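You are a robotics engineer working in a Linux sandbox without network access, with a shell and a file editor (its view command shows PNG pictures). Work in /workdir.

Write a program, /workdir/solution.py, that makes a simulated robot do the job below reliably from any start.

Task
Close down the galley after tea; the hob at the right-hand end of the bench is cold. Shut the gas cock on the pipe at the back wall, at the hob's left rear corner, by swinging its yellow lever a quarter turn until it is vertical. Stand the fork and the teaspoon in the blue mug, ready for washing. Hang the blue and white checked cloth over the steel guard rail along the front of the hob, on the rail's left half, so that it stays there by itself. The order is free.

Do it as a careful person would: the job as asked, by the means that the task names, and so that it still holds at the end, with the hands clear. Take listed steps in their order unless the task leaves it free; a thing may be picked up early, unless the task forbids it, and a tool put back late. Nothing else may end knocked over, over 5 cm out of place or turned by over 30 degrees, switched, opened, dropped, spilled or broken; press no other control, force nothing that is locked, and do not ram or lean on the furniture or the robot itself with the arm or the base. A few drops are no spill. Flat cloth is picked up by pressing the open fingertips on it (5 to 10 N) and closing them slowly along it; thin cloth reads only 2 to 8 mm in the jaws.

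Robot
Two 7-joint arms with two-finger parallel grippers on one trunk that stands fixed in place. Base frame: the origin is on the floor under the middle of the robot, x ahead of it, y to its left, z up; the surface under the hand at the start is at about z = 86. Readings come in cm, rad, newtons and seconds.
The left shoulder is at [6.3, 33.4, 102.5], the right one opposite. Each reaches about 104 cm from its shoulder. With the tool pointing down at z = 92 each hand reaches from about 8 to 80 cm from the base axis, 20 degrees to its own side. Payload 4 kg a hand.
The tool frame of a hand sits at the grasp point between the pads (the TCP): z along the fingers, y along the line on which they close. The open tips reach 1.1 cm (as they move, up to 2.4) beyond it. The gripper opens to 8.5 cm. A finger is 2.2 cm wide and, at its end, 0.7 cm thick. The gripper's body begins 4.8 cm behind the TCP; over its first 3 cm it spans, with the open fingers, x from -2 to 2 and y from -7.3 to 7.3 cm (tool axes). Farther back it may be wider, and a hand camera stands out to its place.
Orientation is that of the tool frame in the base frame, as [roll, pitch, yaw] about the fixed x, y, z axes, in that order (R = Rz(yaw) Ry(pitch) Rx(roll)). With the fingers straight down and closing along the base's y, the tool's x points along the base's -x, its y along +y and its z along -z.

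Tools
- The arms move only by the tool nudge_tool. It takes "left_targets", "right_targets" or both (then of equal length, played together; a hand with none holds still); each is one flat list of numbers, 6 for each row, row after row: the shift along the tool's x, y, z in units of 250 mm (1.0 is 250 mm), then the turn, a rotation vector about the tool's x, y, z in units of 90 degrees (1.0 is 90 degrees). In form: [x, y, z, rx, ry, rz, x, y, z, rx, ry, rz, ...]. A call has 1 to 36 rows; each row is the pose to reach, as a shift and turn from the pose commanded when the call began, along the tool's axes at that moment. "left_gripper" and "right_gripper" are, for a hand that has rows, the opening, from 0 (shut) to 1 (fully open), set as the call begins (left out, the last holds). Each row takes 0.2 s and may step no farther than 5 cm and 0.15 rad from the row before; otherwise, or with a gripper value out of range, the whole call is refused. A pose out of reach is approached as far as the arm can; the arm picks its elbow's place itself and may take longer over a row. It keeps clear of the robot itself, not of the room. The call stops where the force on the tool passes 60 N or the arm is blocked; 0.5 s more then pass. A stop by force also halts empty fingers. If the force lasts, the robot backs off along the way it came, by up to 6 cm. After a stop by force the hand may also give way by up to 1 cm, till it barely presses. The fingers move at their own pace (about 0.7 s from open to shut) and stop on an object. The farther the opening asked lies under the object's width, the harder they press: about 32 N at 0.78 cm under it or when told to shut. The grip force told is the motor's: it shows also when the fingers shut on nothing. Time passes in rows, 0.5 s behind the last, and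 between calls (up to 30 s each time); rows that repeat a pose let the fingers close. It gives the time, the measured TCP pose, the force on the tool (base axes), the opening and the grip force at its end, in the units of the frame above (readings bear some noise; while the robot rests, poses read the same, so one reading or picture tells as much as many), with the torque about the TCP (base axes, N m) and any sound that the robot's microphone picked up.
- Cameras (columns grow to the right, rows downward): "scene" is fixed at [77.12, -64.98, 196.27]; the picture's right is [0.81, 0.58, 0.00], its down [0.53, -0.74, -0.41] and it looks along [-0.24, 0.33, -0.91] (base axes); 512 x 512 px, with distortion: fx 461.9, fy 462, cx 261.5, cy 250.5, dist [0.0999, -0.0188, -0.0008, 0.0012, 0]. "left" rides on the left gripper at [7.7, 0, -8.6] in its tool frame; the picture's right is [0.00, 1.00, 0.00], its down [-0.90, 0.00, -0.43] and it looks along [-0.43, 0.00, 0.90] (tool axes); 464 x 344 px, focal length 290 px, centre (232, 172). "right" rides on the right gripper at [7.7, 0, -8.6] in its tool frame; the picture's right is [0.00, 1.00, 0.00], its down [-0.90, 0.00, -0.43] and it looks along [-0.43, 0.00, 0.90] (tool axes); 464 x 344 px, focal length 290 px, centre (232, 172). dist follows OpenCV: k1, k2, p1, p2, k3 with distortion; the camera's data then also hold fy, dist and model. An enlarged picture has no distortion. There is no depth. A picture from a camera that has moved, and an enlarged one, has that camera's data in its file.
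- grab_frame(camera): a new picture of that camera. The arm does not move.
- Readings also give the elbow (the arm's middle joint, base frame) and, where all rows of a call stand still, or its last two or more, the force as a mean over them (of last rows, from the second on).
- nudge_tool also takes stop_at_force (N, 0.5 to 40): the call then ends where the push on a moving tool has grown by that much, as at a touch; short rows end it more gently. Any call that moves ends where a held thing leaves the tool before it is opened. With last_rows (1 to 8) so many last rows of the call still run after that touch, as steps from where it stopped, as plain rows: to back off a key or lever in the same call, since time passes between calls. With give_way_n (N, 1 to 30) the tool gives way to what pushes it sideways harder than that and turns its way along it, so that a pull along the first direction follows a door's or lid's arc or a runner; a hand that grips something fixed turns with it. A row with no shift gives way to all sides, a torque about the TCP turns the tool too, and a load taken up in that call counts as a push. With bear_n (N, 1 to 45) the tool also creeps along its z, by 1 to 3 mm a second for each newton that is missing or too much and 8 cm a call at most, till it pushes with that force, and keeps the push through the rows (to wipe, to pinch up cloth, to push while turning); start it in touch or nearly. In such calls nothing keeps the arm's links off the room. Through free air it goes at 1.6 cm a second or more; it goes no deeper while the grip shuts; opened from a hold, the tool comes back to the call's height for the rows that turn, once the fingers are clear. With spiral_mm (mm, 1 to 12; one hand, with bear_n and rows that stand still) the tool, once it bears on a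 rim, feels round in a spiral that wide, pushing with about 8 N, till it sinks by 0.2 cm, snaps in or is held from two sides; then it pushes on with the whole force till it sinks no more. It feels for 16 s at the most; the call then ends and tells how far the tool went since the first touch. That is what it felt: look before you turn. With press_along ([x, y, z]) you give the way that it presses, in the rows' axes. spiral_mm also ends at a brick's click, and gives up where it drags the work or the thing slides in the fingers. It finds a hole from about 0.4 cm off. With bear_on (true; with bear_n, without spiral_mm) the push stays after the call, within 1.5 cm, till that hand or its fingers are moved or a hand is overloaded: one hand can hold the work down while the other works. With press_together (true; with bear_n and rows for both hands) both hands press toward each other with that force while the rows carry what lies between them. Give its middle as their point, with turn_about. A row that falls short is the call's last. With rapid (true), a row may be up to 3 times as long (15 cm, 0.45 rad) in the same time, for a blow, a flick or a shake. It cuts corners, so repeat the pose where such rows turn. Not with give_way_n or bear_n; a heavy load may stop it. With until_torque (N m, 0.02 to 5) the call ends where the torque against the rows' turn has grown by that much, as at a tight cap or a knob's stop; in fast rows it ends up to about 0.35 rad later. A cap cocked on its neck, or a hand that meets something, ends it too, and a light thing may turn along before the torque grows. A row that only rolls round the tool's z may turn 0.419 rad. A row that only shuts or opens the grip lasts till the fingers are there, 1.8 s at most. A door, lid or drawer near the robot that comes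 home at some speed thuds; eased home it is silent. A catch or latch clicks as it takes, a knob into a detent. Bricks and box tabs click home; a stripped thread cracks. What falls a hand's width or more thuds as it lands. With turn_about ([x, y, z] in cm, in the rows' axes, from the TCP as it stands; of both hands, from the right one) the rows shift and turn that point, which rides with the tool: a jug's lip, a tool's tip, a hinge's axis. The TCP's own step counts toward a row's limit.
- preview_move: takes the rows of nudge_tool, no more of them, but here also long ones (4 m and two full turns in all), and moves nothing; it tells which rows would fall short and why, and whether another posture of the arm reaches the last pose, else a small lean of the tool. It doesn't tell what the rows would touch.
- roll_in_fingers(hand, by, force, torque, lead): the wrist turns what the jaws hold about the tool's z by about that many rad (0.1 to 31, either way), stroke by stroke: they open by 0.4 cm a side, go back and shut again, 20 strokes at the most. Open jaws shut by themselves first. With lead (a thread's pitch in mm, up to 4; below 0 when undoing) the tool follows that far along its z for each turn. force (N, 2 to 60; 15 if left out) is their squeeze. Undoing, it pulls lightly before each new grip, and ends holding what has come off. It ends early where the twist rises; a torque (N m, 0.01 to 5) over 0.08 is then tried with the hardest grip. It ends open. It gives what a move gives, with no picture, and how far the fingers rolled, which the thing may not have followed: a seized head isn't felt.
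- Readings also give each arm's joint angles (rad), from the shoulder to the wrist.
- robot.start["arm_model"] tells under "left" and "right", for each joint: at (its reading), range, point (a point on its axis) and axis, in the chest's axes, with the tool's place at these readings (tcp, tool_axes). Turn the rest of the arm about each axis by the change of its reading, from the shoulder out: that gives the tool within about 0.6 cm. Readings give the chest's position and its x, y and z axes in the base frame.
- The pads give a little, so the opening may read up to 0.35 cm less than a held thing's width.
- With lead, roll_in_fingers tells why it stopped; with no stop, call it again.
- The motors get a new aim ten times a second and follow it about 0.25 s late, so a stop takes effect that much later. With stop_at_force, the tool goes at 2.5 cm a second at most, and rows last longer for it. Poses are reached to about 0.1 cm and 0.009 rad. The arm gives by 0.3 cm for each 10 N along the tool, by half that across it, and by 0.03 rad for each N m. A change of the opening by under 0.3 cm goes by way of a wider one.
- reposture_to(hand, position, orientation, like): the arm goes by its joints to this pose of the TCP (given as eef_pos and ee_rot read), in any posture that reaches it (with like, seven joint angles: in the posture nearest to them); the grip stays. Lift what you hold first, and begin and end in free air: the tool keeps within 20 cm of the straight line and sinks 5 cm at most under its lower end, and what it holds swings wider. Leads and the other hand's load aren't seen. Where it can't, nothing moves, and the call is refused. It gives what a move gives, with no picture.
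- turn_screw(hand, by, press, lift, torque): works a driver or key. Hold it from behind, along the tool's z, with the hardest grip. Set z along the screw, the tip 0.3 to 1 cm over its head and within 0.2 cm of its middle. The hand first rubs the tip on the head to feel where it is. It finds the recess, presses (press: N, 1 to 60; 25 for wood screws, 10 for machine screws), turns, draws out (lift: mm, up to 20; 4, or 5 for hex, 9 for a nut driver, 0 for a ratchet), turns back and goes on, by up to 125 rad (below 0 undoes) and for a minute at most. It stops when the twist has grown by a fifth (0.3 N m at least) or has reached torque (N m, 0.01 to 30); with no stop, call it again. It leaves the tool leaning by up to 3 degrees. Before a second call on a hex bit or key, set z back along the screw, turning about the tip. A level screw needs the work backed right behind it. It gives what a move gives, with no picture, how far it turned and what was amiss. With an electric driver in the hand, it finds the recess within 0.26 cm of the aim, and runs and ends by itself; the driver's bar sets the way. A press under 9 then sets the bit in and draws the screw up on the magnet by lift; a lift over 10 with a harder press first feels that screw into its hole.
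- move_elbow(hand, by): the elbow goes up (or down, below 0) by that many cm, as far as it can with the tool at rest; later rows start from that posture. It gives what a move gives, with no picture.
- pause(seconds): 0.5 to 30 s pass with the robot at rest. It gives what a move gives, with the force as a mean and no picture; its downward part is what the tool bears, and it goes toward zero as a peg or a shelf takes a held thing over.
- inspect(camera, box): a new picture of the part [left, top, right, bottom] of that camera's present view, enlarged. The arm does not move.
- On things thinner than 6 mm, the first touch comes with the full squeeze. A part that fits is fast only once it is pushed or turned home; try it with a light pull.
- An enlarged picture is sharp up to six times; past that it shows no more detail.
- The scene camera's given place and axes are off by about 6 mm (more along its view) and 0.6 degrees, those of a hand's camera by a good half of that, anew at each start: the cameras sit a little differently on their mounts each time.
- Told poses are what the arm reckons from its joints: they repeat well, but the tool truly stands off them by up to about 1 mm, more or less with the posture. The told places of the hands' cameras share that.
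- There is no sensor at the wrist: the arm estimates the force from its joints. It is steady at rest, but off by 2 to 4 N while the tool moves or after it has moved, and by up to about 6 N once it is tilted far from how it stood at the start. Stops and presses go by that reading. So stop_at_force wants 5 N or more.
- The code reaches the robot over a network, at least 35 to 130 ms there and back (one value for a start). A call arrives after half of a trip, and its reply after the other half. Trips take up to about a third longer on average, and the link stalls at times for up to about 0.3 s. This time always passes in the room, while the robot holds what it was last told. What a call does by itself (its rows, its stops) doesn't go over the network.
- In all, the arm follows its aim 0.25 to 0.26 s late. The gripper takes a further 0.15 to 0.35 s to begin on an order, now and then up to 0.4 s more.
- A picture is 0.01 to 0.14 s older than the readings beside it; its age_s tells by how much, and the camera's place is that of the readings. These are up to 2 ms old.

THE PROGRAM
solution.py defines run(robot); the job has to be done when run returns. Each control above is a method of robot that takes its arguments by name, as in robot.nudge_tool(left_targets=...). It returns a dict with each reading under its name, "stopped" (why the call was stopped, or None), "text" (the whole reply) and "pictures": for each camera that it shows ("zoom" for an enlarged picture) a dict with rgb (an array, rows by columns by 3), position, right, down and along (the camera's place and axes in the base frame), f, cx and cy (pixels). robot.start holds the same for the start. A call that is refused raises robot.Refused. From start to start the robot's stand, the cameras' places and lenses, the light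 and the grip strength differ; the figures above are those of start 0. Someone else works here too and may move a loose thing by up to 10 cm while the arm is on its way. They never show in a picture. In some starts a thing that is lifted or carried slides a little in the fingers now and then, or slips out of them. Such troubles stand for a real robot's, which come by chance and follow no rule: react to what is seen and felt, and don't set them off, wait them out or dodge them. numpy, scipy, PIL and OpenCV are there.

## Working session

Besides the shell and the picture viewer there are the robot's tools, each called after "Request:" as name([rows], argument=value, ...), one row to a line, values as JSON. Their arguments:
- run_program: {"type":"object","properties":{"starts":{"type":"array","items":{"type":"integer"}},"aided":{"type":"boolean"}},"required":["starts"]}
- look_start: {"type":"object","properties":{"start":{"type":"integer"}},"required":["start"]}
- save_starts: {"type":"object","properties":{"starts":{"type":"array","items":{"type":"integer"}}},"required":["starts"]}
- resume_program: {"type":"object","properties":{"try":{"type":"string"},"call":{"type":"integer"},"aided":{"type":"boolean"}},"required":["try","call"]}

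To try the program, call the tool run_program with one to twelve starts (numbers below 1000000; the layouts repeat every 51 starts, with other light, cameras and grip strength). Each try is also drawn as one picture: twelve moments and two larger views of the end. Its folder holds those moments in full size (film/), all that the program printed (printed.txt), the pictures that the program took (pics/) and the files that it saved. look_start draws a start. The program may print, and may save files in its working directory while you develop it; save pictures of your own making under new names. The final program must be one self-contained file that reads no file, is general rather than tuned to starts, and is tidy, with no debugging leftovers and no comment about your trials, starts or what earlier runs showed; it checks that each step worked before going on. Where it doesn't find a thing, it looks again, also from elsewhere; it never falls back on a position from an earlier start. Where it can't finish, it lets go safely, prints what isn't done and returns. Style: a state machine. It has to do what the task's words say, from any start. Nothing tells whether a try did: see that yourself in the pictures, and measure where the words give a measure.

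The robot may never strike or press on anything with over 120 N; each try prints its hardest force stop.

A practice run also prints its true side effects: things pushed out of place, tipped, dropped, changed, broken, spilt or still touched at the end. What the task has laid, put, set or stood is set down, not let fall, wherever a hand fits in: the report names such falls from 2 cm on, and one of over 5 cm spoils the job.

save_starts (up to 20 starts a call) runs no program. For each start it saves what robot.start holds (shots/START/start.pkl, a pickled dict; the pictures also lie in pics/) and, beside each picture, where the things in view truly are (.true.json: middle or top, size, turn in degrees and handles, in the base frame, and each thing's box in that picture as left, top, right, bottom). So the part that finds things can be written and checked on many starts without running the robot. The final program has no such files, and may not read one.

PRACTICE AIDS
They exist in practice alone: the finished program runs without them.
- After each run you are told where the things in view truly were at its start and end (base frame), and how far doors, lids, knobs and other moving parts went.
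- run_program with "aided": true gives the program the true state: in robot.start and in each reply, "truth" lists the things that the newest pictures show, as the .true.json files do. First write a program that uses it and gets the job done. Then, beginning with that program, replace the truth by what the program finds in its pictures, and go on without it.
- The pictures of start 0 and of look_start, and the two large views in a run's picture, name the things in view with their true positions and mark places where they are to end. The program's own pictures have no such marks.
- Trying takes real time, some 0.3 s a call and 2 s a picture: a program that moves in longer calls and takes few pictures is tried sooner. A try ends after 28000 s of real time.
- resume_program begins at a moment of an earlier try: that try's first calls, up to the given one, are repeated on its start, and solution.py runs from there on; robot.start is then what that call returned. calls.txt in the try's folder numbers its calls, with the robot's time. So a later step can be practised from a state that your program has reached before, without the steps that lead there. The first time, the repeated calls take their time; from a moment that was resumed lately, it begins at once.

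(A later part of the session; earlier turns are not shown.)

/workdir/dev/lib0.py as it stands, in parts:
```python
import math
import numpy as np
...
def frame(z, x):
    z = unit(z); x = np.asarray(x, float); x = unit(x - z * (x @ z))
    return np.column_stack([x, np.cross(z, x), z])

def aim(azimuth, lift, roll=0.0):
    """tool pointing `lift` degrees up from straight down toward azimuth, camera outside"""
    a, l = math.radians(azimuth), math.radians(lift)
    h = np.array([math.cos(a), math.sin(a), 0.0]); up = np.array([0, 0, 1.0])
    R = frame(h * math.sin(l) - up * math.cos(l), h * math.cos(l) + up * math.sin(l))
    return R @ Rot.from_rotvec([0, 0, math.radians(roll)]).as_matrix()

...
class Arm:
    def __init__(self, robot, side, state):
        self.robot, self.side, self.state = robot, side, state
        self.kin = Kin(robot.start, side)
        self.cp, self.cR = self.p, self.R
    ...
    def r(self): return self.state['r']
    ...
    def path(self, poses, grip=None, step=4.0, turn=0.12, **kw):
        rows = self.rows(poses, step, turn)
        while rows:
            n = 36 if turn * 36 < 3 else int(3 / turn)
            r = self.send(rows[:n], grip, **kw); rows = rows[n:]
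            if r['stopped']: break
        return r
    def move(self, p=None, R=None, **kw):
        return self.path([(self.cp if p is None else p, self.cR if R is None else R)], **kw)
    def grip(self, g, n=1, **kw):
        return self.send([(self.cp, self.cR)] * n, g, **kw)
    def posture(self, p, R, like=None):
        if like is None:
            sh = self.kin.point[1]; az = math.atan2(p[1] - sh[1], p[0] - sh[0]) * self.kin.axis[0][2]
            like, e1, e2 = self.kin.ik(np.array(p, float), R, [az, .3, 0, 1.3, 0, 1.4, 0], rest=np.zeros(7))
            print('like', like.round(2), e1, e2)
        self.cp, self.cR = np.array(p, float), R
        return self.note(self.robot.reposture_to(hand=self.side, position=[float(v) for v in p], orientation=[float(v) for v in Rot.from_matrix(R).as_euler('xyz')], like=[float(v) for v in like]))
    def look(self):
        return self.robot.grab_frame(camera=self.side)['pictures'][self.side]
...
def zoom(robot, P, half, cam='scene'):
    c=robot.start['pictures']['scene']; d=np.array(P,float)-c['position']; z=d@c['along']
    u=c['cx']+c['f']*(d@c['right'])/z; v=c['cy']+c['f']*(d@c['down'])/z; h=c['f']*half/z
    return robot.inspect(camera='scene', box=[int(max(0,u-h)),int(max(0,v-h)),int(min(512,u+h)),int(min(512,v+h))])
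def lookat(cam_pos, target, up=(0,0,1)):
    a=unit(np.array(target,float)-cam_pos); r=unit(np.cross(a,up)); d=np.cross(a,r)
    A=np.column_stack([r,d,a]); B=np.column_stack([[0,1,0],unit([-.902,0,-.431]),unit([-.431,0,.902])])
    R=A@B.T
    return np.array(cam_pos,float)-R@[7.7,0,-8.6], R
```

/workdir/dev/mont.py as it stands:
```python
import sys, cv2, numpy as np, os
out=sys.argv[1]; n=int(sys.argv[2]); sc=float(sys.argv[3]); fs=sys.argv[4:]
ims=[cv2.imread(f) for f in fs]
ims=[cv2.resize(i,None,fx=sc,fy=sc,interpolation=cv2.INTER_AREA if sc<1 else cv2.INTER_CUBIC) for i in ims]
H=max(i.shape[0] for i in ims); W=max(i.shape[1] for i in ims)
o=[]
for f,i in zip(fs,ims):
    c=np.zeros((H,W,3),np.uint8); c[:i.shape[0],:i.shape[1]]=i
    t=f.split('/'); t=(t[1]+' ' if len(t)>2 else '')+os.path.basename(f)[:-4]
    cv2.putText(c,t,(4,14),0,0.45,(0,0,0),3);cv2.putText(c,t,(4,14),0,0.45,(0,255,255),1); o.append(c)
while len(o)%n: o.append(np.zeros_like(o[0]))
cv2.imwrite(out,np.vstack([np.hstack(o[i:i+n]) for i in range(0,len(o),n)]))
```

```bash
cd /workdir; cat > dev/exp3.py <<'E'
T={}
def truth(r):
    t=r.get('truth')
    if t is None: return
    for th in (t['things'] if isinstance(t,dict) else t): T[th['name']]=th
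def show(robot,*names):
    truth(robot.grab_frame(camera='scene'))
    for n in names: print('TRUTH',{k:v for k,v in T[n].items() if k not in('box','corners')})
def run(robot):
    st={'r':robot.start}; truth(robot.start)
    R=Arm(robot,'right',st); L=Arm(robot,'left',st)
    dy=T['gas cock']['pivot'][1]+42
    L.posture([50,25,118],aim(0,20))
    R.posture([50,-25,115],aim(30,10))
    mug=np.array(T['mug blue']['top'])
    L.posture(*lookat(mug+[-12,26,33],mug+[0,0,11]),like=[0.3,0.7,0.1,1.4,1.3,-1.0,-1.0])
    L.look()
    for name,length,back in (('fork',19.5,5.0),('teaspoon',14,2.6)):
        show(robot,name)
        c=np.array(T[name]['centre']); yaw=math.radians(T[name]['yaw']); u=np.array([math.cos(yaw),math.sin(yaw),0])
        g=c-u*(length/2-back); G=frame([0,0,-1],-u)
        R.posture([g[0],g[1],104],G); R.grip(0.33,3); R.look()
        R.move([g[0],g[1],90],step=3)
        R.move([g[0],g[1],87.5],step=0.3,stop_at_force=7)
        R.move(R.p+[0,0,0.2])
        R.grip(0,4); R.look()
        R.move(R.cp+[0,0,4],step=1); show(robot,name)
        R.move(R.cp+[0,0,10],step=2)
        reach=length-back
        def pose(tip,lift):
            A=aim(35,lift); return np.array(tip)-A@[-reach,0,2.0],A
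        h=np.array([math.cos(math.radians(35)),math.sin(math.radians(35)),0])
        R.path([([55,-20+dy,106],aim(50,20)),pose(mug+[0,0,11],58)],step=3,turn=0.08); L.look(); show(robot,name)
        R.move(*pose(mug-h*1.0+[0,0,3],58),step=1.5); L.look()
        R.move(*pose(mug-h*2.0+[0,0,-.3],58),step=0.3,stop_at_force=7); L.look(); show(robot,name)
        R.grip(0.3,4); L.look(); show(robot,name)
        R.move(R.cp-R.cR[:,2]*6,step=1.5); R.move(R.cp+[0,0,6]); L.look(); show(robot,name)
        R.posture([58,-22+dy,112],aim(50,10))
    show(robot,'dish cloth')
    cs=np.array(T['dish cloth']['corners']); cs=cs[np.argsort(-cs[:,0])]; g=cs[:2].mean(0)-[2.5,0,0]
    R.posture([g[0],g[1],104],aim(0,0)); R.grip(0.7,3); R.look()
    R.move([g[0],g[1],90.5],step=3)
    R.move([g[0],g[1],87.5],step=0.3,stop_at_force=7)
    for o in (0.5,0.3,0.1,0): R.grip(o,4,bear_n=7)
    R.look()
    R.move(R.cp+[-4,0,14],step=2); R.move(R.cp+[0,0,20],step=2)
    L.posture(*lookat([50,22,118],[45,-30+dy,104]),like=[0,0.3,0,1.8,1.3,-1.0,-1.0]); L.look(); show(robot,'dish cloth')
    R.move([48,-48+dy,122],step=2); L.look()
    R.move([46,-48+dy,114],step=2); L.look(); show(robot,'dish cloth')
    R.move([38,-48+dy,108],step=1.5); L.look()
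    R.move([31,-48+dy,102],step=1.5); L.look(); show(robot,'dish cloth')
    R.move([30.5,-48+dy,91],step=1.5); L.look(); show(robot,'dish cloth')
    R.grip(0.5,4); R.move(R.cp+[-1,0,20],step=2); L.look(); show(robot,'dish cloth','fork','teaspoon')
    R.move([45,-45+dy,115],aim(0,10)); R.look()
    zoom(robot,[38,-48+dy,92],18); zoom(robot,mug+[0,0,8],12)
E
cat dev/lib0.py dev/exp3.py > solution.py
```

```text
(no output)
```

Request:
run_program(starts=[0], aided=true)

```text
start 0: the program crashed; ended at 113 s after 74 calls; force stops 0; side effects: dish cloth is still touched; picture: runs/007_start0/film.png
truly, at the start (base frame, cm): gas cock middle [94.4, -44.7, 105.0], turned to 90.0 degrees (shut 0.0, open 90.0); fork middle [63.0, -20.0, 87.1], turned -90.0 degrees; mug blue top [84.0, -24.0, 86.4], turned -90.0 degrees; teaspoon middle [31.0, -45.0, 86.7], turned -90.0 degrees; dish cloth middle [40.0, -17.9, 86.2], its own corners [[28.4, -5.9, 86.3], [28.2, -29.6, 86.1], [51.9, -29.3, 86.1], [51.9, -7.0, 86.1]], 97% lying open; cereal bowl middle [62.0, 3.5, 89.4], turned -90.0 degrees; kitchen scale tare button middle [54.4, 21.5, 87.9], slid to -0.0 (shut 0.0, open 0.2)
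truly, at the end (base frame, cm): gas cock middle [94.4, -44.7, 105.0], turned to 90.0 degrees (shut 0.0, open 90.0); fork middle [86.7, -22.0, 93.6], turned -147.0 degrees; mug blue top [84.0, -24.0, 86.4], turned -90.0 degrees; teaspoon middle [85.0, -23.5, 91.9], turned -147.0 degrees; dish cloth middle [44.2, -17.1, 111.3], its own corners [[47.4, -15.5, 99.5], [41.9, -19.9, 99.6], [50.7, -19.4, 112.9], [47.7, -19.0, 110.4]], 16% lying open; spray bottle trigger middle [91.7, -0.6, 108.5], turned to -0.0 degrees (shut 0.0, open 20.0); flask cup middle [94.0, 7.0, 109.2], turned -90.0 degrees; spray bottle middle [93.0, -4.0, 99.5], turned -70.0 degrees; funnel middle [81.5, 7.0, 92.2], turned -90.0 degrees; vacuum flask middle [94.0, 7.0, 98.6], turned -90.0 degrees; cereal bowl middle [62.0, 3.5, 89.4], turned -90.0 degrees; water pump switch middle [96.4, -15.3, 121.2], turned to 40.0 degrees (shut 0.0, open 40.0); dial middle [94.0, -14.5, 90.8], turned to 0.0 degrees (shut 0.0, open 355.0); enamel mug middle [84.0, -25.5, 90.0], turned -90.0 degrees; kitchen timer middle [94.0, -14.5, 87.7], turned -90.0 degrees; water bottle middle [94.0, 16.5, 96.6], turned -90.0 degrees
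truly, parts that move: gas cock turns from 0 (shut) to 90 (open) degrees: 90 at the start, 90 to 90 on the way, 90 at the end; kitchen scale tare button slides from 0 (shut) to 2 (open) mm: -0 at the start, -0 to -0 on the way, -0 at the end; spray bottle trigger turns from 0 (shut) to 20 (open) degrees: -0 at the start, -0 to -0 on the way, -0 at the end; water pump switch turns from 0 (shut) to 40 (open) degrees: 40 at the start, 40 to 40 on the way, 40 at the end; dial turns from 0 (shut) to 355 (open) degrees: 0 at the start, 0 to 0 on the way, 0 at the end; galley light switch turns from 0 (shut) to 40 (open) degrees: 0 at the start, 0 to 0 on the way, 0 at the end
8.1   88.35] F [ 0.6 -1.7  8.2] T [0.06, 0.13, 0.03] open 4.13 g 1.0 q [ 0.34  0.53  0.02  1.71 -0.01  0.9  -0.32] stop None
   TEXT ["right joints allow a turn about the tool's z of: [3.665, -4.363]"]
want [ 49.56 -18.1   88.35] right t 104.3 p [ 49.58 -18.12  88.5 ] F [-0.8 -1.4  8.9] T [-0.12, 0.0, 0.03] open 2.53 g 0.8 q [ 0.34  0.53  0.02  1.71 -0.01  0.9  -0.32] stop None
   TEXT ["right joints allow a turn about the tool's z of: [3.665, -4.363]"]
want [ 49.58 -18.12  88.5 ] right t 106.6 p [ 49.51 -18.13  88.51] F [-0.9  0.3  8. ] T [-0.14, 0.06, 0.01] open 0.77 g 0.3 q [ 0.34  0.53  0.02  1.71 -0.01  0.9  -0.32] stop None
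   TEXT ["right joints allow a turn about the tool's z of: [3.665, -4.363]"]
want [ 49.51 -18.13  88.51] right t 108.4 p [ 49.52 -18.16  88.5 ] F [ 1.9 -1.7  5.2] T [0.06, 0.29, 0.04] open 0.26 g 23.9 q [ 0.34  0.53  0.02  1.71 -0.02  0.9  -0.31] stop None
   TEXT ["right joints allow a turn about the tool's z of: [3.665, -4.363]"]
want [ 45.52 -18.16 102.5 ] right t 110.7 p [ 45.39 -18.08 102.21] F [ 0.3  0.6 -1. ] T [-0.21, 0.12, -0.15] open 0.26 g 24.2 q [ 0.36  0.29  0.01  1.59 -0.01  1.26 -0.35] stop None
want [ 45.52 -18.16 122.5 ] right t 113.2 p [ 45.51 -17.98 122.18] F [-0.8 -1.5  0.6] T [0.01, -0.12, -0.11] open 0.26 g 24.2 q [ 0.37  0.31  0.01  0.92 -0.01  1.92 -0.36] stop None
Traceback (most recent call last):
  File "solution.py", line 169, in run
    L.posture(*lookat([50,22,118],[45,-30+dy,104]),like=[0,0.3,0,1.8,1.3,-1.0,-1.0]); L.look(); show(robot,'dish cloth')
    ~~~~~~~~~^^^^^^^^^^^^^^^^^^^^^^^^^^^^^^^^^^^^^^^^^^^^^^^^^^^^^^^^^^^^^^^^^^^^^^^
  File "solution.py", line 109, in posture
    return self.note(self.robot.reposture_to(hand=self.side, position=[float(v) for v in p], orientation=[float(v) for v in Rot.from_matrix(R).as_euler('xyz')], like=[float(v) for v in like]))
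                     ~~~~~~~~~~~~~~~~~~~~~~~^^^^^^^^^^^^^^^^^^^^^^^^^^^^^^^^^^^^^^^^^^^^^^^^^^^^^^^^^^^^^^^^^^^^^^^^^^^^^^^^^^^^^^^^^^^^^^^^^^^^^^^^^^^^^^^^^^^^^^^^^^^^^^^^^^^^^^^^^^^^^^^^^^^
Refused: it found no way there; nothing moved
```

```bash
cd /workdir; sed 's/ T \[[^]]*\]//; s/  */ /g' runs/007_start0/printed.txt | grep -v "joints allow a turn about the tool's z of: \[[-0-9., ]*\]\"\]$" | cut -c1-230 | head -62; python3 dev/mont.py dev/m.png 4 1 $(ls runs/007_start0/pics/*.png | grep -v 000_ | grep -v scene | head -16)
```

```text
like [ 0.23 0.07 0. 1.41 0.08 1.32 -0.24] 3.640448215221994e-14 1.7917586303616535e-16
 left t 8.6 p [ 50. 24.97 118.06] F [-0.3 0. -0.4] open 8.51 g 0.1 q [ 0.31 0.07 0.08 1.42 0.08 1.32 -0.23] stop None
like [ 0.13 0.2 -0. 1.32 -0.07 1.47 0.39] 2.2748467065386707e-14 3.396582970181358e-16
 right t 15.6 p [ 50.03 -24.99 114.99] F [ 0.6 -0.7 -1.5] open 8.51 g 0.0 q [ 0.08 0.2 -0.07 1.32 -0.05 1.46 0.38] stop None
 left t 23.0 p [ 74.85 -4.23 110.07] F [-2.4 2.9 -0.6] open 8.51 g 0.1 q [ 0.22 0.78 0.1 1.31 1.41 -0.99 -1.09] stop None
TRUTH {'name': 'fork', 'centre': [63.0, -20.0, 87.1], 'size': [19.5, 2.5, 2.2], 'yaw': -90.0, 'tilt': 0, 'foot_top_z': [86.0, 88.2], 'handles': [[63.0, -17.3, 86.7]]}
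like [ 0.3 0.74 -0. 0.79 -0. 1.61 1.27] 1.0048591735576161e-14 3.5141706642963273e-16
 right t 26.6 p [ 63.04 -15.24 104.04] F [ 0.5 -0.3 2. ] open 8.51 g 0.0 q [ 0.29 0.74 -0.03 0.78 0.02 1.62 1.26] stop None
want [ 63. -15.25 104. ] right t 28.4 p [ 63.02 -15.23 104.04] F [ 0. -0.7 0.8] open 2.82 g 0.0 q [ 0.29 0.74 -0.03 0.79 0.02 1.62 1.26] stop None
want [ 63. -15.25 90. ] right t 30.0 p [ 62.96 -15.26 89.9 ] F [0.9 0.3 1.3] open 2.82 g 0.0 q [ 0.28 0.81 -0.04 1.12 0.03 1.22 1.25] stop None
want [ 63. -15.25 87.5 ] right t 32.3 p [ 63.01 -15.28 88.35] F [-1.2 -0.6 3.2] open 2.82 g 0.1 q [ 0.28 0.82 -0.04 1.14 0.03 1.18 1.25] stop stopped in row 9 (right hand): the force on the tool changed by as much as was asked; th
 TEXT ["right joints allow a turn about the tool's z of: [4.887, -2.269]", "stopped in row 9 (right hand): the force on the tool changed by as much as was asked; the commanded pose now lies on the row's line, as far along as the t
want [ 63.01 -15.28 88.55] right t 33.2 p [ 63. -15.26 88.58] F [-0.1 0.1 -0.5] open 2.82 g 0.1 q [ 0.28 0.82 -0.04 1.14 0.03 1.19 1.25] stop None
want [ 63.01 -15.28 88.55] right t 35.3 p [ 63. -15.26 88.58] F [-0.8 -1.1 -0.7] open 1.02 g 32.0 q [ 0.28 0.82 -0.04 1.14 0.03 1.19 1.25] stop None
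want [ 63.01 -15.28 92.55] right t 36.8 p [ 63. -15.25 92.56] F [ 1.1 -0.8 -1.4] open 1.02 g 32.1 q [ 0.28 0.78 -0.05 1.08 0.03 1.28 1.25] stop None
TRUTH {'name': 'fork', 'centre': [63.0, -20.0, 91.1], 'size': [19.5, 2.5, 2.2], 'yaw': -90.0, 'tilt': 0, 'foot_top_z': [90.0, 92.1], 'handles': [[63.0, -17.2, 90.7]]}
want [ 63.01 -15.28 102.55] right t 38.4 p [ 62.96 -15.27 102.48] F [ 0.2 -0.7 -0.6] open 1.02 g 31.8 q [ 0.28 0.74 -0.05 0.84 0.04 1.57 1.25] stop None
want [ 88.9 -20.57 110.76] right t 43.5 p [ 88.84 -20.58 110.83] F [-3. -5.2 -5. ] open 1.02 g 31.3 q [-0.11 0.81 -0.15 0.91 -0.74 0.69 1.06] stop None
TRUTH {'name': 'fork', 'centre': [88.0, -21.1, 105.9], 'size': [19.5, 2.5, 2.2], 'yaw': -145.0, 'tilt': 61, 'foot_top_z': [96.8, 114.9], 'handles': [[89.4, -20.2, 108.1]]}
want [ 88.09 -21.14 102.76] right t 45.4 p [ 88.04 -21.18 102.82] F [-2.5 -5.3 -4.2] open 1.02 g 31.9 q [-0.19 0.86 -0.3 1.1 -0.82 0.5 1.29] stop None
want [ 87.27 -21.71 99.46] right t 48.5 p [ 87.24 -21.73 99.56] F [-0.9 -5.6 -3.5] open 1.02 g 31.9 q [-0.23 0.89 -0.36 1.18 -0.9 0.43 1.43] stop None
TRUTH {'name': 'fork', 'centre': [86.5, -22.3, 94.6], 'size': [19.5, 2.5, 2.2], 'yaw': -145.0, 'tilt': 61, 'foot_top_z': [85.5, 103.6], 'handles': [[87.8, -21.4, 96.8]]}
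want [ 87.27 -21.71 99.46] right t 50.4 p [ 87.24 -21.74 99.55] F [-1.1 -6. -4.2] open 2.53 g 0.1 q [-0.23 0.89 -0.36 1.18 -0.9 0.43 1.43] stop None
TRUTH {'name': 'fork', 'centre': [86.7, -22.0, 93.6], 'size': [19.5, 2.5, 2.2], 'yaw': -147.0, 'tilt': 53, 'foot_top_z': [85.2, 102.1], 'handles': [[88.3, -20.9, 95.6]]}
want [ 83.1 -24.63 102.64] right t 52.1 p [ 83.02 -24.56 102.71] F [-2.8 -5.1 -4.2] open 2.53 g 0.1 q [-0.34 0.78 -0.41 1.32 -0.92 0.45 1.48] stop None
want [ 83.1 -24.63 108.64] right t 53.0 p [ 83.01 -24.57 108.59] F [-2.1 -4.7 -3.4] open 2.53 g 0.0 q [-0.28 0.7 -0.31 1.23 -0.83 0.58 1.3 ] stop None
TRUTH {'name': 'fork', 'centre': [86.7, -22.0, 93.6], 'size': [19.5, 2.5, 2.2], 'yaw': -147.0, 'tilt': 53, 'foot_top_z': [85.2, 102.1], 'handles': [[88.3, -20.9, 95.6]]}
like [ 0.13 0.43 -0.02 1.08 -0.11 1.5 0.73] 3.891802844472395e-14 3.276374943020448e-16
 right t 56.6 p [ 57.98 -22. 111.98] F [-0.9 -0.3 -0.4] open 2.53 g 0.1 q [ 0.13 0.43 -0.01 1.09 -0.11 1.49 0.73] stop None
TRUTH {'name': 'teaspoon', 'centre': [31.0, -45.0, 86.7], 'size': [14.0, 2.9, 1.4], 'yaw': -90.0, 'tilt': 0, 'foot_top_z': [86.0, 87.4], 'handles': [[31.0, -43.1, 86.7]]}
like [-0.3 -0.09 -0. 1.97 -0. 1.27 1.87] 1.6280579355608324e-14 1.7625151950252077e-16
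 right t 60.7 p [ 30.96 -40.57 104.01] F [0.7 0.3 0.6] open 2.53 g 0.0 q [-0.23 -0.1 0.06 1.97 0.01 1.26 1.87] stop None
want [ 31. -40.6 104. ] right t 62.0 p [ 30.97 -40.57 104.02] F [-0.4 -0.3 0.9] open 2.85 g 0.0 q [-0.23 -0.1 0.06 1.97 0.01 1.26 1.86] stop None
want [ 31. -40.6 90. ] right t 63.6 p [ 31.01 -40.63 89.96] F [ 1. -1. 0.7] open 2.85 g 0.0 q [-0.24 0.12 0.07 2.29 -0.01 0.73 1.89] stop None
want [ 31. -40.6 87.5] right t 65.7 p [ 30.97 -40.59 88.35] F [0.3 0.1 0.7] open 2.85 g 0.2 q [-0.24 0.16 0.07 2.32 -0.02 0.67 1.89] stop stopped in row 8 (right hand): the force on the tool changed by as much as was asked; the co
 TEXT ["right joints allow a turn about the tool's z of: [6.283, -1.222]", "stopped in row 8 (right hand): the force on the tool changed by as much as was asked; the commanded pose now lies on the row's line, as far along as the t
want [ 30.97 -40.59 88.55] right t 66.5 p [ 30.97 -40.56 88.5 ] F [-0.5 -1.2 0.1] open 2.85 g 0.0 q [-0.24 0.15 0.07 2.32 -0.02 0.67 1.89] stop None
want [ 30.97 -40.59 88.55] right t 68.4 p [ 30.97 -40.56 88.51] F [ 0. -0.8 1. ] open 0.83 g 31.5 q [-0.24 0.15 0.07 2.32 -0.02 0.67 1.9 ] stop None
want [ 30.97 -40.59 92.55] right t 69.9 p [ 30.97 -40.61 92.59] F [-1.2 -0.4 -0.7] open 0.83 g 32.0 q [-0.24 0.06 0.07 2.24 -0.01 0.84 1.88] stop None
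TRUTH {'name': 'teaspoon', 'centre': [31.0, -45.0, 90.8], 'size': [14.0, 2.9, 1.4], 'yaw': -91.0, 'tilt': 1, 'foot_top_z': [90.0, 91.6], 'handles': [[31.0, -43.1, 90.8]]}
want [ 30.97 -40.59 102.55] right t 71.5 p [ 30.97 -40.6 102.57] F [ 0.5 -0.5 -1.2] open 0.83 g 32.4 q [-0.23 -0.08 0.07 2.01 0.01 1.22 1.87] stop None
want [ 87.56 -21.51 108.13] right t 76.5 p [ 87.68 -21.62 108.09] F [-0.9 -4.8 -4.1] open 0.83 g 31.7 q [-0.18 0.81 -0.28 1.02 -0.69 0.6 1.12] stop None
TRUTH {'name': 'teaspoon', 'centre': [86.9, -22.1, 103.4], 'size': [14.0, 2.9, 1.4], 'yaw': -146.0, 'tilt': 57, 'foot_top_z': [97.1, 109.6], 'handles': [[87.8, -21.5, 105.0]]}
want [ 86.74 -22.08 100.13] right t 78.5 p [ 86.81 -22.22 100.08] F [-1.6 -5.4 -3.9] open 0.83 g 32.0 q [-0.27 0.89 -0.41 1.19 -0.81 0.42 1.38] stop None
want [ 85.92 -22.65 96.83] right t 81.5 p [ 85.97 -22.78 96.78] F [-0.7 -4.7 -3.4] open 0.83 g 32.1 q [-0.33 0.93 -0.51 1.25 -0.83 0.34 1.49] stop None
TRUTH {'name': 'teaspoon', 'centre': [85.1, -23.4, 92.3], 'size': [14.0, 2.9, 1.4], 'yaw': -146.0, 'tilt': 53, 'foot_top_z': [86.2, 98.4], 'handles': [[86.1, -22.7, 93.8]]}
want [ 85.92 -22.65 96.83] right t 83.7 p [ 85.96 -22.77 96.76] F [-0.8 -4.6 -3.2] open 2.53 g 0.0 q [-0.33 0.93 -0.51 1.25 -0.83 0.34 1.49] stop None
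TRUTH {'name': 'teaspoon', 'centre': [85.0, -23.5, 91.9], 'size': [14.0, 2.9, 1.4], 'yaw': -147.0, 'tilt': 50, 'foot_top_z': [86.1, 97.8], 'handles': [[86.1, -22.8, 93.4]]}
want [ 81.75 -25.57 100.01] right t 85.3 p [ 81.8 -25.68 99.98] F [-2. -3.4 -4.4] open 2.53 g 0.0 q [-0.45 0.82 -0.57 1.39 -0.85 0.35 1.52] stop None
want [ 81.75 -25.57 106.01] right t 86.3 p [ 81.77 -25.68 105.9 ] F [-2. -5.4 -4.3] open 2.53 g 0.0 q [-0.39 0.72 -0.46 1.31 -0.79 0.49 1.35] stop None
TRUTH {'name': 'teaspoon', 'centre': [85.0, -23.5, 91.9], 'size': [14.0, 2.9, 1.4], 'yaw': -147.0, 'tilt': 50, 'foot_top_z': [86.1, 97.8], 'handles': [[86.1, -22.8, 93.4]]}
like [ 0.13 0.43 -0.02 1.08 -0.11 1.5 0.73] 3.891802844472395e-14 3.276374943020448e-16
 right t 90.1 p [ 57.95 -22. 112.01] F [ 1.9 -0.8 -0.5] open 2.53 g 0.1 q [ 0.1 0.43 -0.06 1.08 -0.09 1.49 0.71] stop None
TRUTH {'name': 'dish cloth', 'centre': [40.0, -17.9, 86.2], 'top_z': 88.1, 'own_corners': [[28.4, -5.9, 86.3], [28.2, -29.6, 86.1], [51.9, -29.3, 86.1], [51.9, -7.0, 86.1]], 'lies_open': 0.97}
like [ 0.33 0.37 -0. 1.42 -0. 1.35 -0.33] 2.658607475875344e-14 3.064537052905796e-16
 right t 94.0 p [ 49.38 -18.12 103.99] F [ 2.3 -0.8 0.5] open 2.53 g 0.0 q [ 0.34 0.37 0.02 1.42 -0.01 1.35 -0.32] stop None
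want [ 49.4 -18.15 104. ] right t 95.7 p [ 49.38 -18.11 104. ] F [ 1.4 -0.4 -0.5] open 5.92 g 0.0 q [ 0.34 0.37 0.02 1.42 -0.01 1.35 -0.32] stop None
want [ 49.4 -18.15 90.5 ] right t 97.4 p [ 49.39 -18.13 90.4 ] F [-0.7 1.2 0.6] open 5.92 g 0.0 q [ 0.34 0.5 0.02 1.68 -0.01 0.96 -0.31] stop None
want [ 49.4 -18.15 87.5 ] right t 100.0 p [ 49.38 -18.16 88.04] F [-0.6 -1. 2.7] open 5.92 g 0.6 q [ 0.34 0.53 0.02 1.72 -0.01 0.89 -0.31] stop stopped in row 10 (right hand): the force on the tool changed by as much as was asked;
 TEXT ["right joints allow a turn about the tool's z of: [3.665, -4.363]", "stopped in row 10 (right hand): the force on the tool changed by as much as was asked; the commanded pose now lies on the row's line, as far along as the 
want [ 49.38 -18.16 88.04] right t 102.3 p [ 49.56 -18.1 88.35] F [ 0.6 -1.7 8.2] open 4.13 g 1.0 q [ 0.34 0.53 0.02 1.71 -0.01 0.9 -0.32] stop None
want [ 49.56 -18.1 88.35] right t 104.3 p [ 49.58 -18.12 88.5 ] F [-0.8 -1.4 8.9] open 2.53 g 0.8 q [ 0.34 0.53 0.02 1.71 -0.01 0.9 -0.32] stop None
```

View /workdir/dev/m.png

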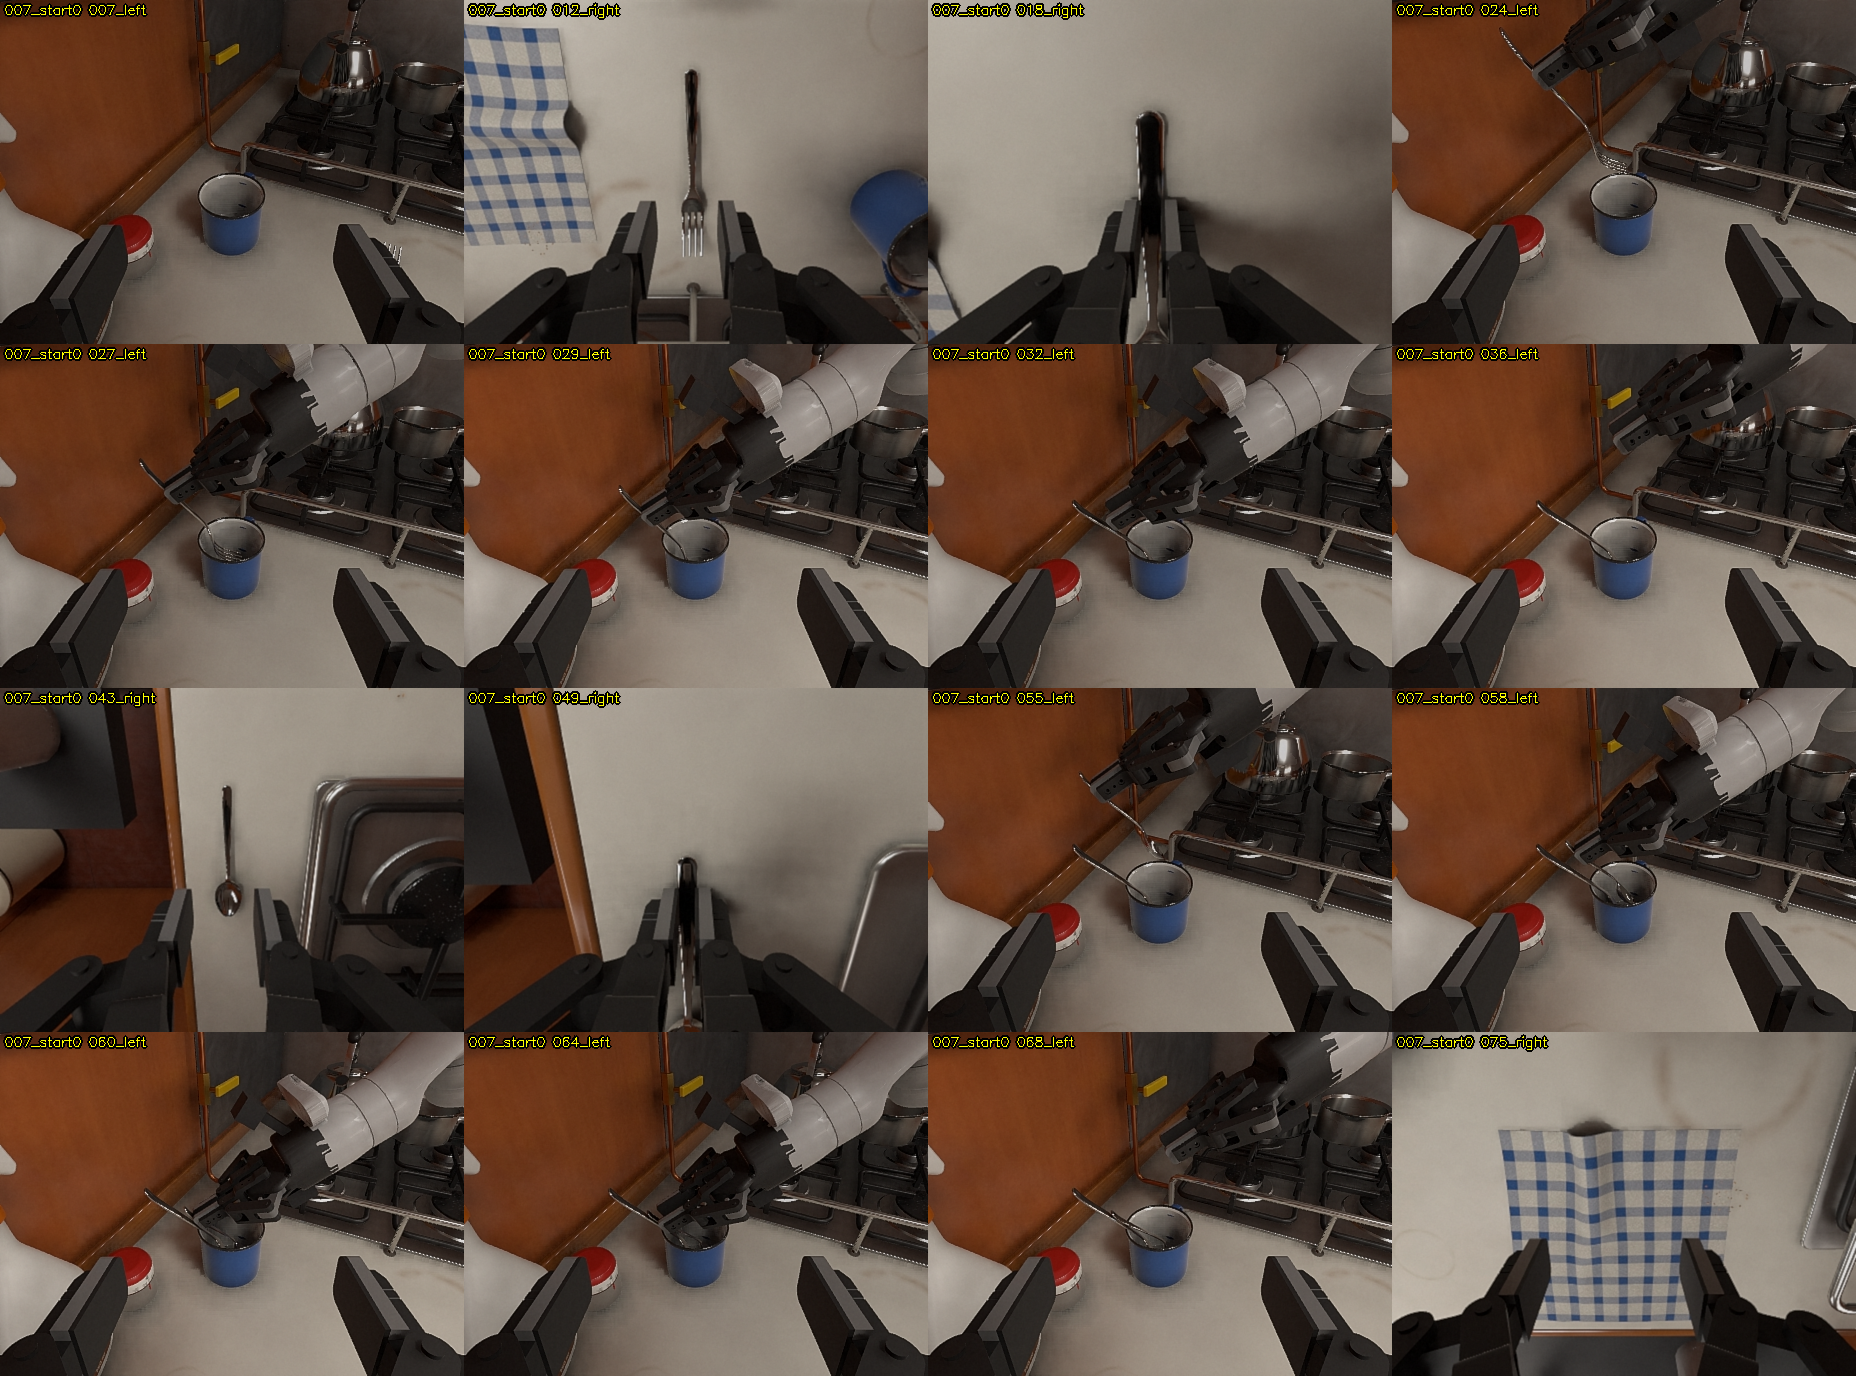

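```bash
cd /workdir; grep TEXT runs/007_start0/printed.txt | head -1; tail -5 runs/007_start0/calls.txt; cat > dev/exp4.py <<'E'
T={}
def truth(r):
    t=r.get('truth')
    if t is None: return
    for th in (t['things'] if isinstance(t,dict) else t): T[th['name']]=th
def show(robot,*names):
    truth(robot.grab_frame(camera='scene'))
    for n in names: print('TRUTH',{k:v for k,v in T[n].items() if k not in('box','corners')})
def run(robot):
    print(robot.start.keys())
    st={'r':robot.start}; truth(robot.start)
    R=Arm(robot,'right',st); L=Arm(robot,'left',st)
    dy=0
    R.move([48,-48+dy,122],step=2)
    L.move(*lookat([52,8,116],[40,-48+dy,102])); L.look()
    R.move([46,-48+dy,114],step=2); L.look(); show(robot,'dish cloth')
    R.move([38,-48+dy,108],step=1.5); L.look()
    R.move([31,-48+dy,102],step=1.5); L.look(); show(robot,'dish cloth')
    R.move([30.5,-48+dy,91],aim(0,12),step=1.5,stop_at_force=12); L.look(); show(robot,'dish cloth')
    R.grip(0.5,4); R.move(R.cp+[-1,0,20],step=2); L.look(); show(robot,'dish cloth')
    R.move([45,-45+dy,115],aim(0,10)); R.look()
    c=robot.grab_frame(camera='scene')['pictures']['scene']; robot.start.setdefault('pictures',{})['scene']=c
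    zoom(robot,[38,-48+dy,92],18)
E
sed -i "s/self.kin = Kin(robot.start, side)/self.kin = Kin(robot.start, side) if 'arm_model' in robot.start else None/" dev/lib0.py; cat dev/lib0.py dev/exp4.py > solution.py
```

```text
   TEXT ["right joints allow a turn about the tool's z of: [4.887, -2.269]", "stopped in row 9 (right hand): the force on the tool changed by as much as was asked; the commanded pose now lies on the row's line, as far along as the tool got"]
69 106.6 s nudge_tool
70 108.4 s nudge_tool
71 108.5 s grab_frame
72 110.7 s nudge_tool
73 113.2 s nudge_tool
```

Request:
resume_program(try="runs/007_start0", call=73, aided=true)

```text
start 0: the program ran to its end; ended at 137 s after 22 calls; force stops 0; side effects: none; picture: runs/008_start0/film.png
truly, at the start (base frame, cm): gas cock middle [94.4, -44.7, 105.0], turned to 90.0 degrees (shut 0.0, open 90.0); fork middle [63.0, -20.0, 87.1], turned -90.0 degrees; mug blue top [84.0, -24.0, 86.4], turned -90.0 degrees; teaspoon middle [31.0, -45.0, 86.7], turned -90.0 degrees; dish cloth middle [40.0, -17.9, 86.2], its own corners [[28.4, -5.9, 86.3], [28.2, -29.6, 86.1], [51.9, -29.3, 86.1], [51.9, -7.0, 86.1]], 97% lying open; cereal bowl middle [62.0, 3.5, 89.4], turned -90.0 degrees; kitchen scale tare button middle [54.4, 21.5, 87.9], slid to -0.0 (shut 0.0, open 0.2)
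truly, at the end (base frame, cm): gas cock middle [94.4, -44.7, 105.0], turned to 90.0 degrees (shut 0.0, open 90.0); fork middle [86.7, -22.0, 93.6], turned -147.0 degrees; mug blue top [84.0, -24.0, 86.4], turned -90.0 degrees; teaspoon middle [85.0, -23.5, 91.9], turned -147.0 degrees; dish cloth middle [36.1, -46.7, 90.1], its own corners [[43.8, -48.4, 87.3], [39.1, -52.5, 88.4], [35.7, -53.7, 86.9], [36.9, -51.9, 88.1]], 26% lying open; cereal bowl middle [62.0, 3.5, 89.4], turned -90.0 degrees; kitchen scale tare button middle [54.4, 21.5, 87.9], slid to -0.0 (shut 0.0, open 0.2); milk pan middle [52.5, -73.2, 95.7], turned -180.0 degrees; funnel middle [81.5, 7.0, 92.2], turned -90.0 degrees; kitchen scale middle [63.0, 27.0, 86.9], turned -90.0 degrees; spray bottle trigger middle [91.7, -0.6, 108.5], turned to -0.0 degrees (shut 0.0, open 20.0); kettle lid middle [77.5, -73.2, 104.5], turned -90.0 degrees
truly, parts that move: gas cock turns from 0 (shut) to 90 (open) degrees: 90 at the start, 90 to 90 on the way, 90 at the end; kitchen scale tare button slides from 0 (shut) to 2 (open) mm: -0 at the start, -0 to -0 on the way, -0 at the end; spray bottle trigger turns from 0 (shut) to 20 (open) degrees: -0 at the start, -0 to -0 on the way, -0 at the end; water pump switch turns from 0 (shut) to 40 (open) degrees: 40 at the start, 40 to 40 on the way, 40 at the end; dial turns from 0 (shut) to 355 (open) degrees: 0 at the start, 0 to 0 on the way, 0 at the end; galley light switch turns from 0 (shut) to 40 (open) degrees: 0 at the start, 0 to 0 on the way, 0 at the end
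elbow', "right joints allow a turn about the tool's z of", 'chest position', 'chest axes', 'truth', 'pictures', 'arm_model'])
want [ 48. -48. 122.] right t 117.1 p [ 47.99 -48.01 122.03] F [-0.5 -0.2  0.1] T [0.04, -0.01, -0.03] open 0.26 g 23.8 q [-0.25  0.37  0.18  0.84 -0.07  1.94  0.39] stop None
want [ 49.91  -1.77 110.22] left t 119.2 p [ 49.92  -1.68 110.26] F [-0.2  2.8  1.9] T [0.46, 0.09, -0.01] open 8.51 g 0.1 q [ 0.03  0.88 -0.11  1.65  1.58 -1.73 -0.64] stop None
want [ 46. -48. 114.] right t 120.8 p [ 46.03 -48.01 114.07] F [-1.3 -0.6  1.2] T [0.04, -0.12, -0.15] open 0.26 g 23.6 q [-0.24  0.27  0.17  1.24 -0.04  1.63  0.4 ] stop None
TRUTH {'name': 'dish cloth', 'centre': [44.6, -47.3, 103.2], 'top_z': 114.2, 'own_corners': [[48.1, -46.9, 91.4], [41.4, -49.3, 91.5], [51.3, -49.8, 104.9], [48.2, -49.5, 102.4]], 'lies_open': 0.16}
want [ 38. -48. 108.] right t 122.9 p [ 38.05 -48.08 108.07] F [ 1.5 -0.8  0.2] T [0.07, 0.31, 0.04] open 0.26 g 24.0 q [-0.28  0.1   0.18  1.64 -0.02  1.4   0.46] stop None
want [ 31. -48. 102.] right t 124.9 p [ 31.11 -48.07 102.  ] F [ 1.2 -0.2 -0.1] T [-0.09, 0.21, -0.1] open 0.26 g 24.3 q [-0.33 -0.01  0.21  1.96  0.    1.19  0.54] stop None
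TRUTH {'name': 'dish cloth', 'centre': [35.7, -47.2, 94.3], 'top_z': 102.1, 'own_corners': [[45.3, -45.9, 86.7], [38.9, -50.8, 86.1], [35.8, -53.0, 93.9], [34.4, -53.0, 93.5]], 'lies_open': 0.29}
want [ 30.5 -48.   91. ] right t 130.0 p [ 30.63 -48.11  90.98] F [-0.1  0.8  0.2] T [-0.21, 0.05, -0.08] open 0.26 g 24.1 q [-0.42  0.05  0.29  2.35 -0.27  0.59  0.92] stop None
TRUTH {'name': 'dish cloth', 'centre': [35.9, -47.2, 90.4], 'top_z': 94.8, 'own_corners': [[44.1, -47.8, 86.9], [39.0, -52.3, 87.8], [35.4, -54.6, 86.5], [36.3, -52.3, 88.9]], 'lies_open': 0.26}
want [ 30.5 -48.   91. ] right t 132.1 p [ 30.64 -48.11  90.99] F [ 1.2 -0.6 -0.7] T [0.02, 0.21, -0.03] open 4.22 g 0.1 q [-0.42  0.05  0.29  2.35 -0.27  0.59  0.92] stop None
want [ 29.5 -48.  111. ] right t 134.9 p [ 29.54 -48.06 111.06] F [-0.2 -0.6 -1.6] T [0.03, -0.06, -0.07] open 4.22 g 0.0 q [-0.4  -0.22  0.24  1.86 -0.07  1.33  0.65] stop None
TRUTH {'name': 'dish cloth', 'centre': [36.1, -46.7, 90.1], 'top_z': 94.7, 'own_corners': [[43.8, -48.4, 87.3], [39.1, -52.5, 88.4], [35.7, -53.7, 86.9], [36.9, -51.9, 88.1]], 'lies_open': 0.26}
want [ 45. -45. 115.] right t 136.7 p [ 45.05 -44.98 115.12] F [-0.1 -1.3 -0.4] T [0.18, -0.03, -0.07] open 4.22 g 0.0 q [-0.27  0.1   0.09  1.43 -0.07  1.44  0.37] stop None
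```

```bash
cd /workdir; ls runs; python3 dev/mont.py dev/m.png 4 1 $(ls runs/008_start0/pics/*.png | grep -v 000_ | grep -v scene | tail -8)
```

```text
002_start1
004_start0
005_start0
006_start0
007_start0
008_start0
```

View /workdir/dev/m.png

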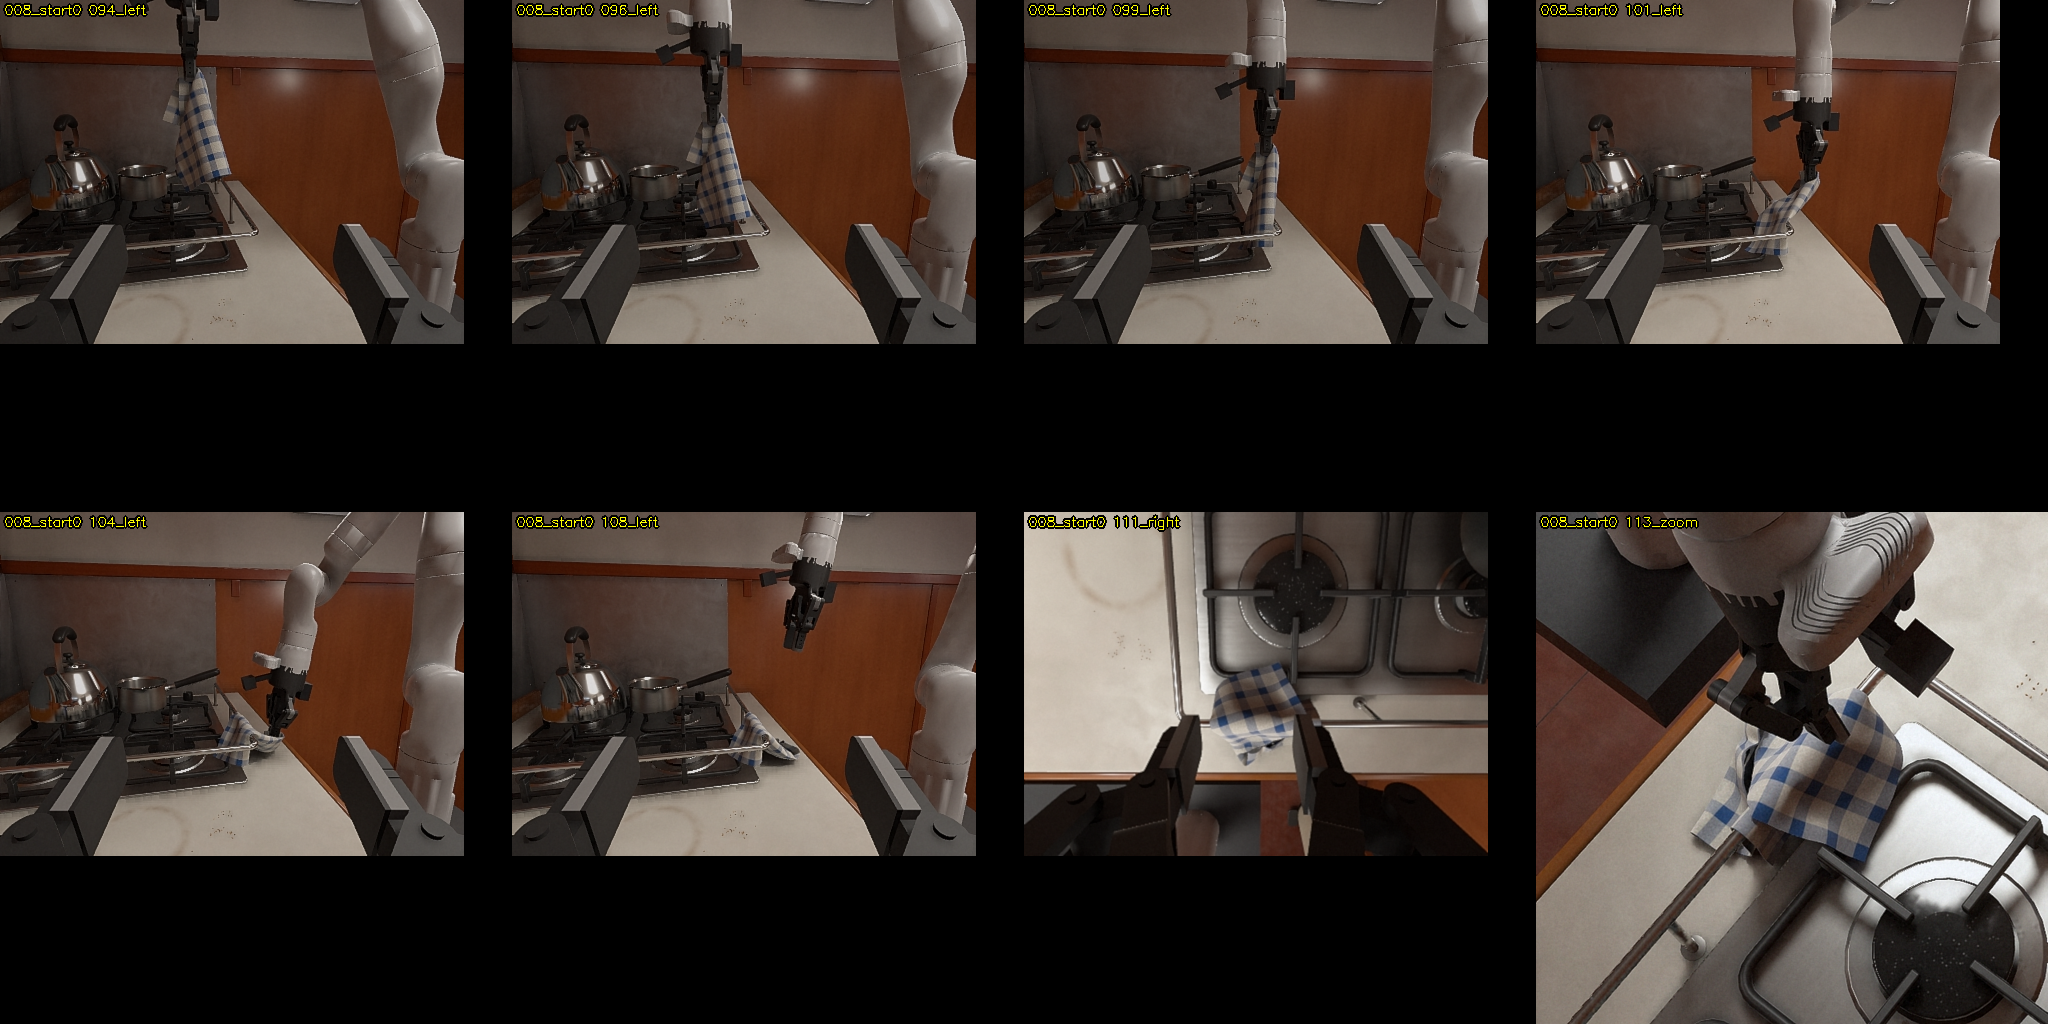

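```bash
cd /workdir
cat > dev/exp4.py <<'E'
T={}
def truth(r):
    t=r.get('truth')
    if t is None: return
    for th in (t['things'] if isinstance(t,dict) else t): T[th['name']]=th
def show(robot,*names):
    truth(robot.grab_frame(camera='scene'))
    for n in names: print('TRUTH',{k:v for k,v in T[n].items() if k not in('box','corners')})
def run(robot):
    st={'r':robot.start}; truth(robot.start)
    R=Arm(robot,'right',st); L=Arm(robot,'left',st)
    L.move(*lookat([56,8,116],[38,-48,100]))
    R.path([([44,-20,100],R.cR),([38,-22,112],R.cR),([32.5,-26,112],R.cR)],step=2); L.look()
    R.move([32.5,-47.5,112],step=2); L.look(); show(robot,'dish cloth')
    rail=np.array([38.3,-47.5,94.4]); rad=8.3
    def at(a): return rail+rad*np.array([math.sin(math.radians(a)),0,math.cos(math.radians(a))])+[0,0,2.4]
    R.path([([34,-47.5,105],R.cR),(at(0),R.cR)],step=1); L.look(); show(robot,'dish cloth')
    R.path([(at(a),R.cR) for a in (15,30,45,60,75,90)],step=1); L.look(); show(robot,'dish cloth')
    R.path([(at(a),R.cR) for a in (100,112)]+[(at(112)-[2.5,0,0],R.cR)],step=1,stop_at_force=10); L.look(); show(robot,'dish cloth')
    R.grip(0.4,4); R.move(R.cp+[1,0,18],step=1.5); L.look(); show(robot,'dish cloth')
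    R.move([42,-47,112],aim(0,20)); R.look()
    R.move([55,-25,118],aim(0,20))
    c=robot.grab_frame(camera='scene')['pictures']['scene']; robot.start.setdefault('pictures',{})['scene']=c
    zoom(robot,[38,-48,92],16)
E
sed -i "s/        print(what, self.side, 't'.*/        if VERBOSE or r.get('stopped'): print(what, self.side, 't', r.get('clock'), 'p', self.p, 'F', self.F, 'open', self.opening, 'q', self.q, 'stop', r.get('stopped'))/; s/^import math/import math\nVERBOSE=False/; /print('   TEXT'/d; /print('like'/d" dev/lib0.py; cat dev/lib0.py dev/exp4.py > solution.py
```

```text
(no output)
```

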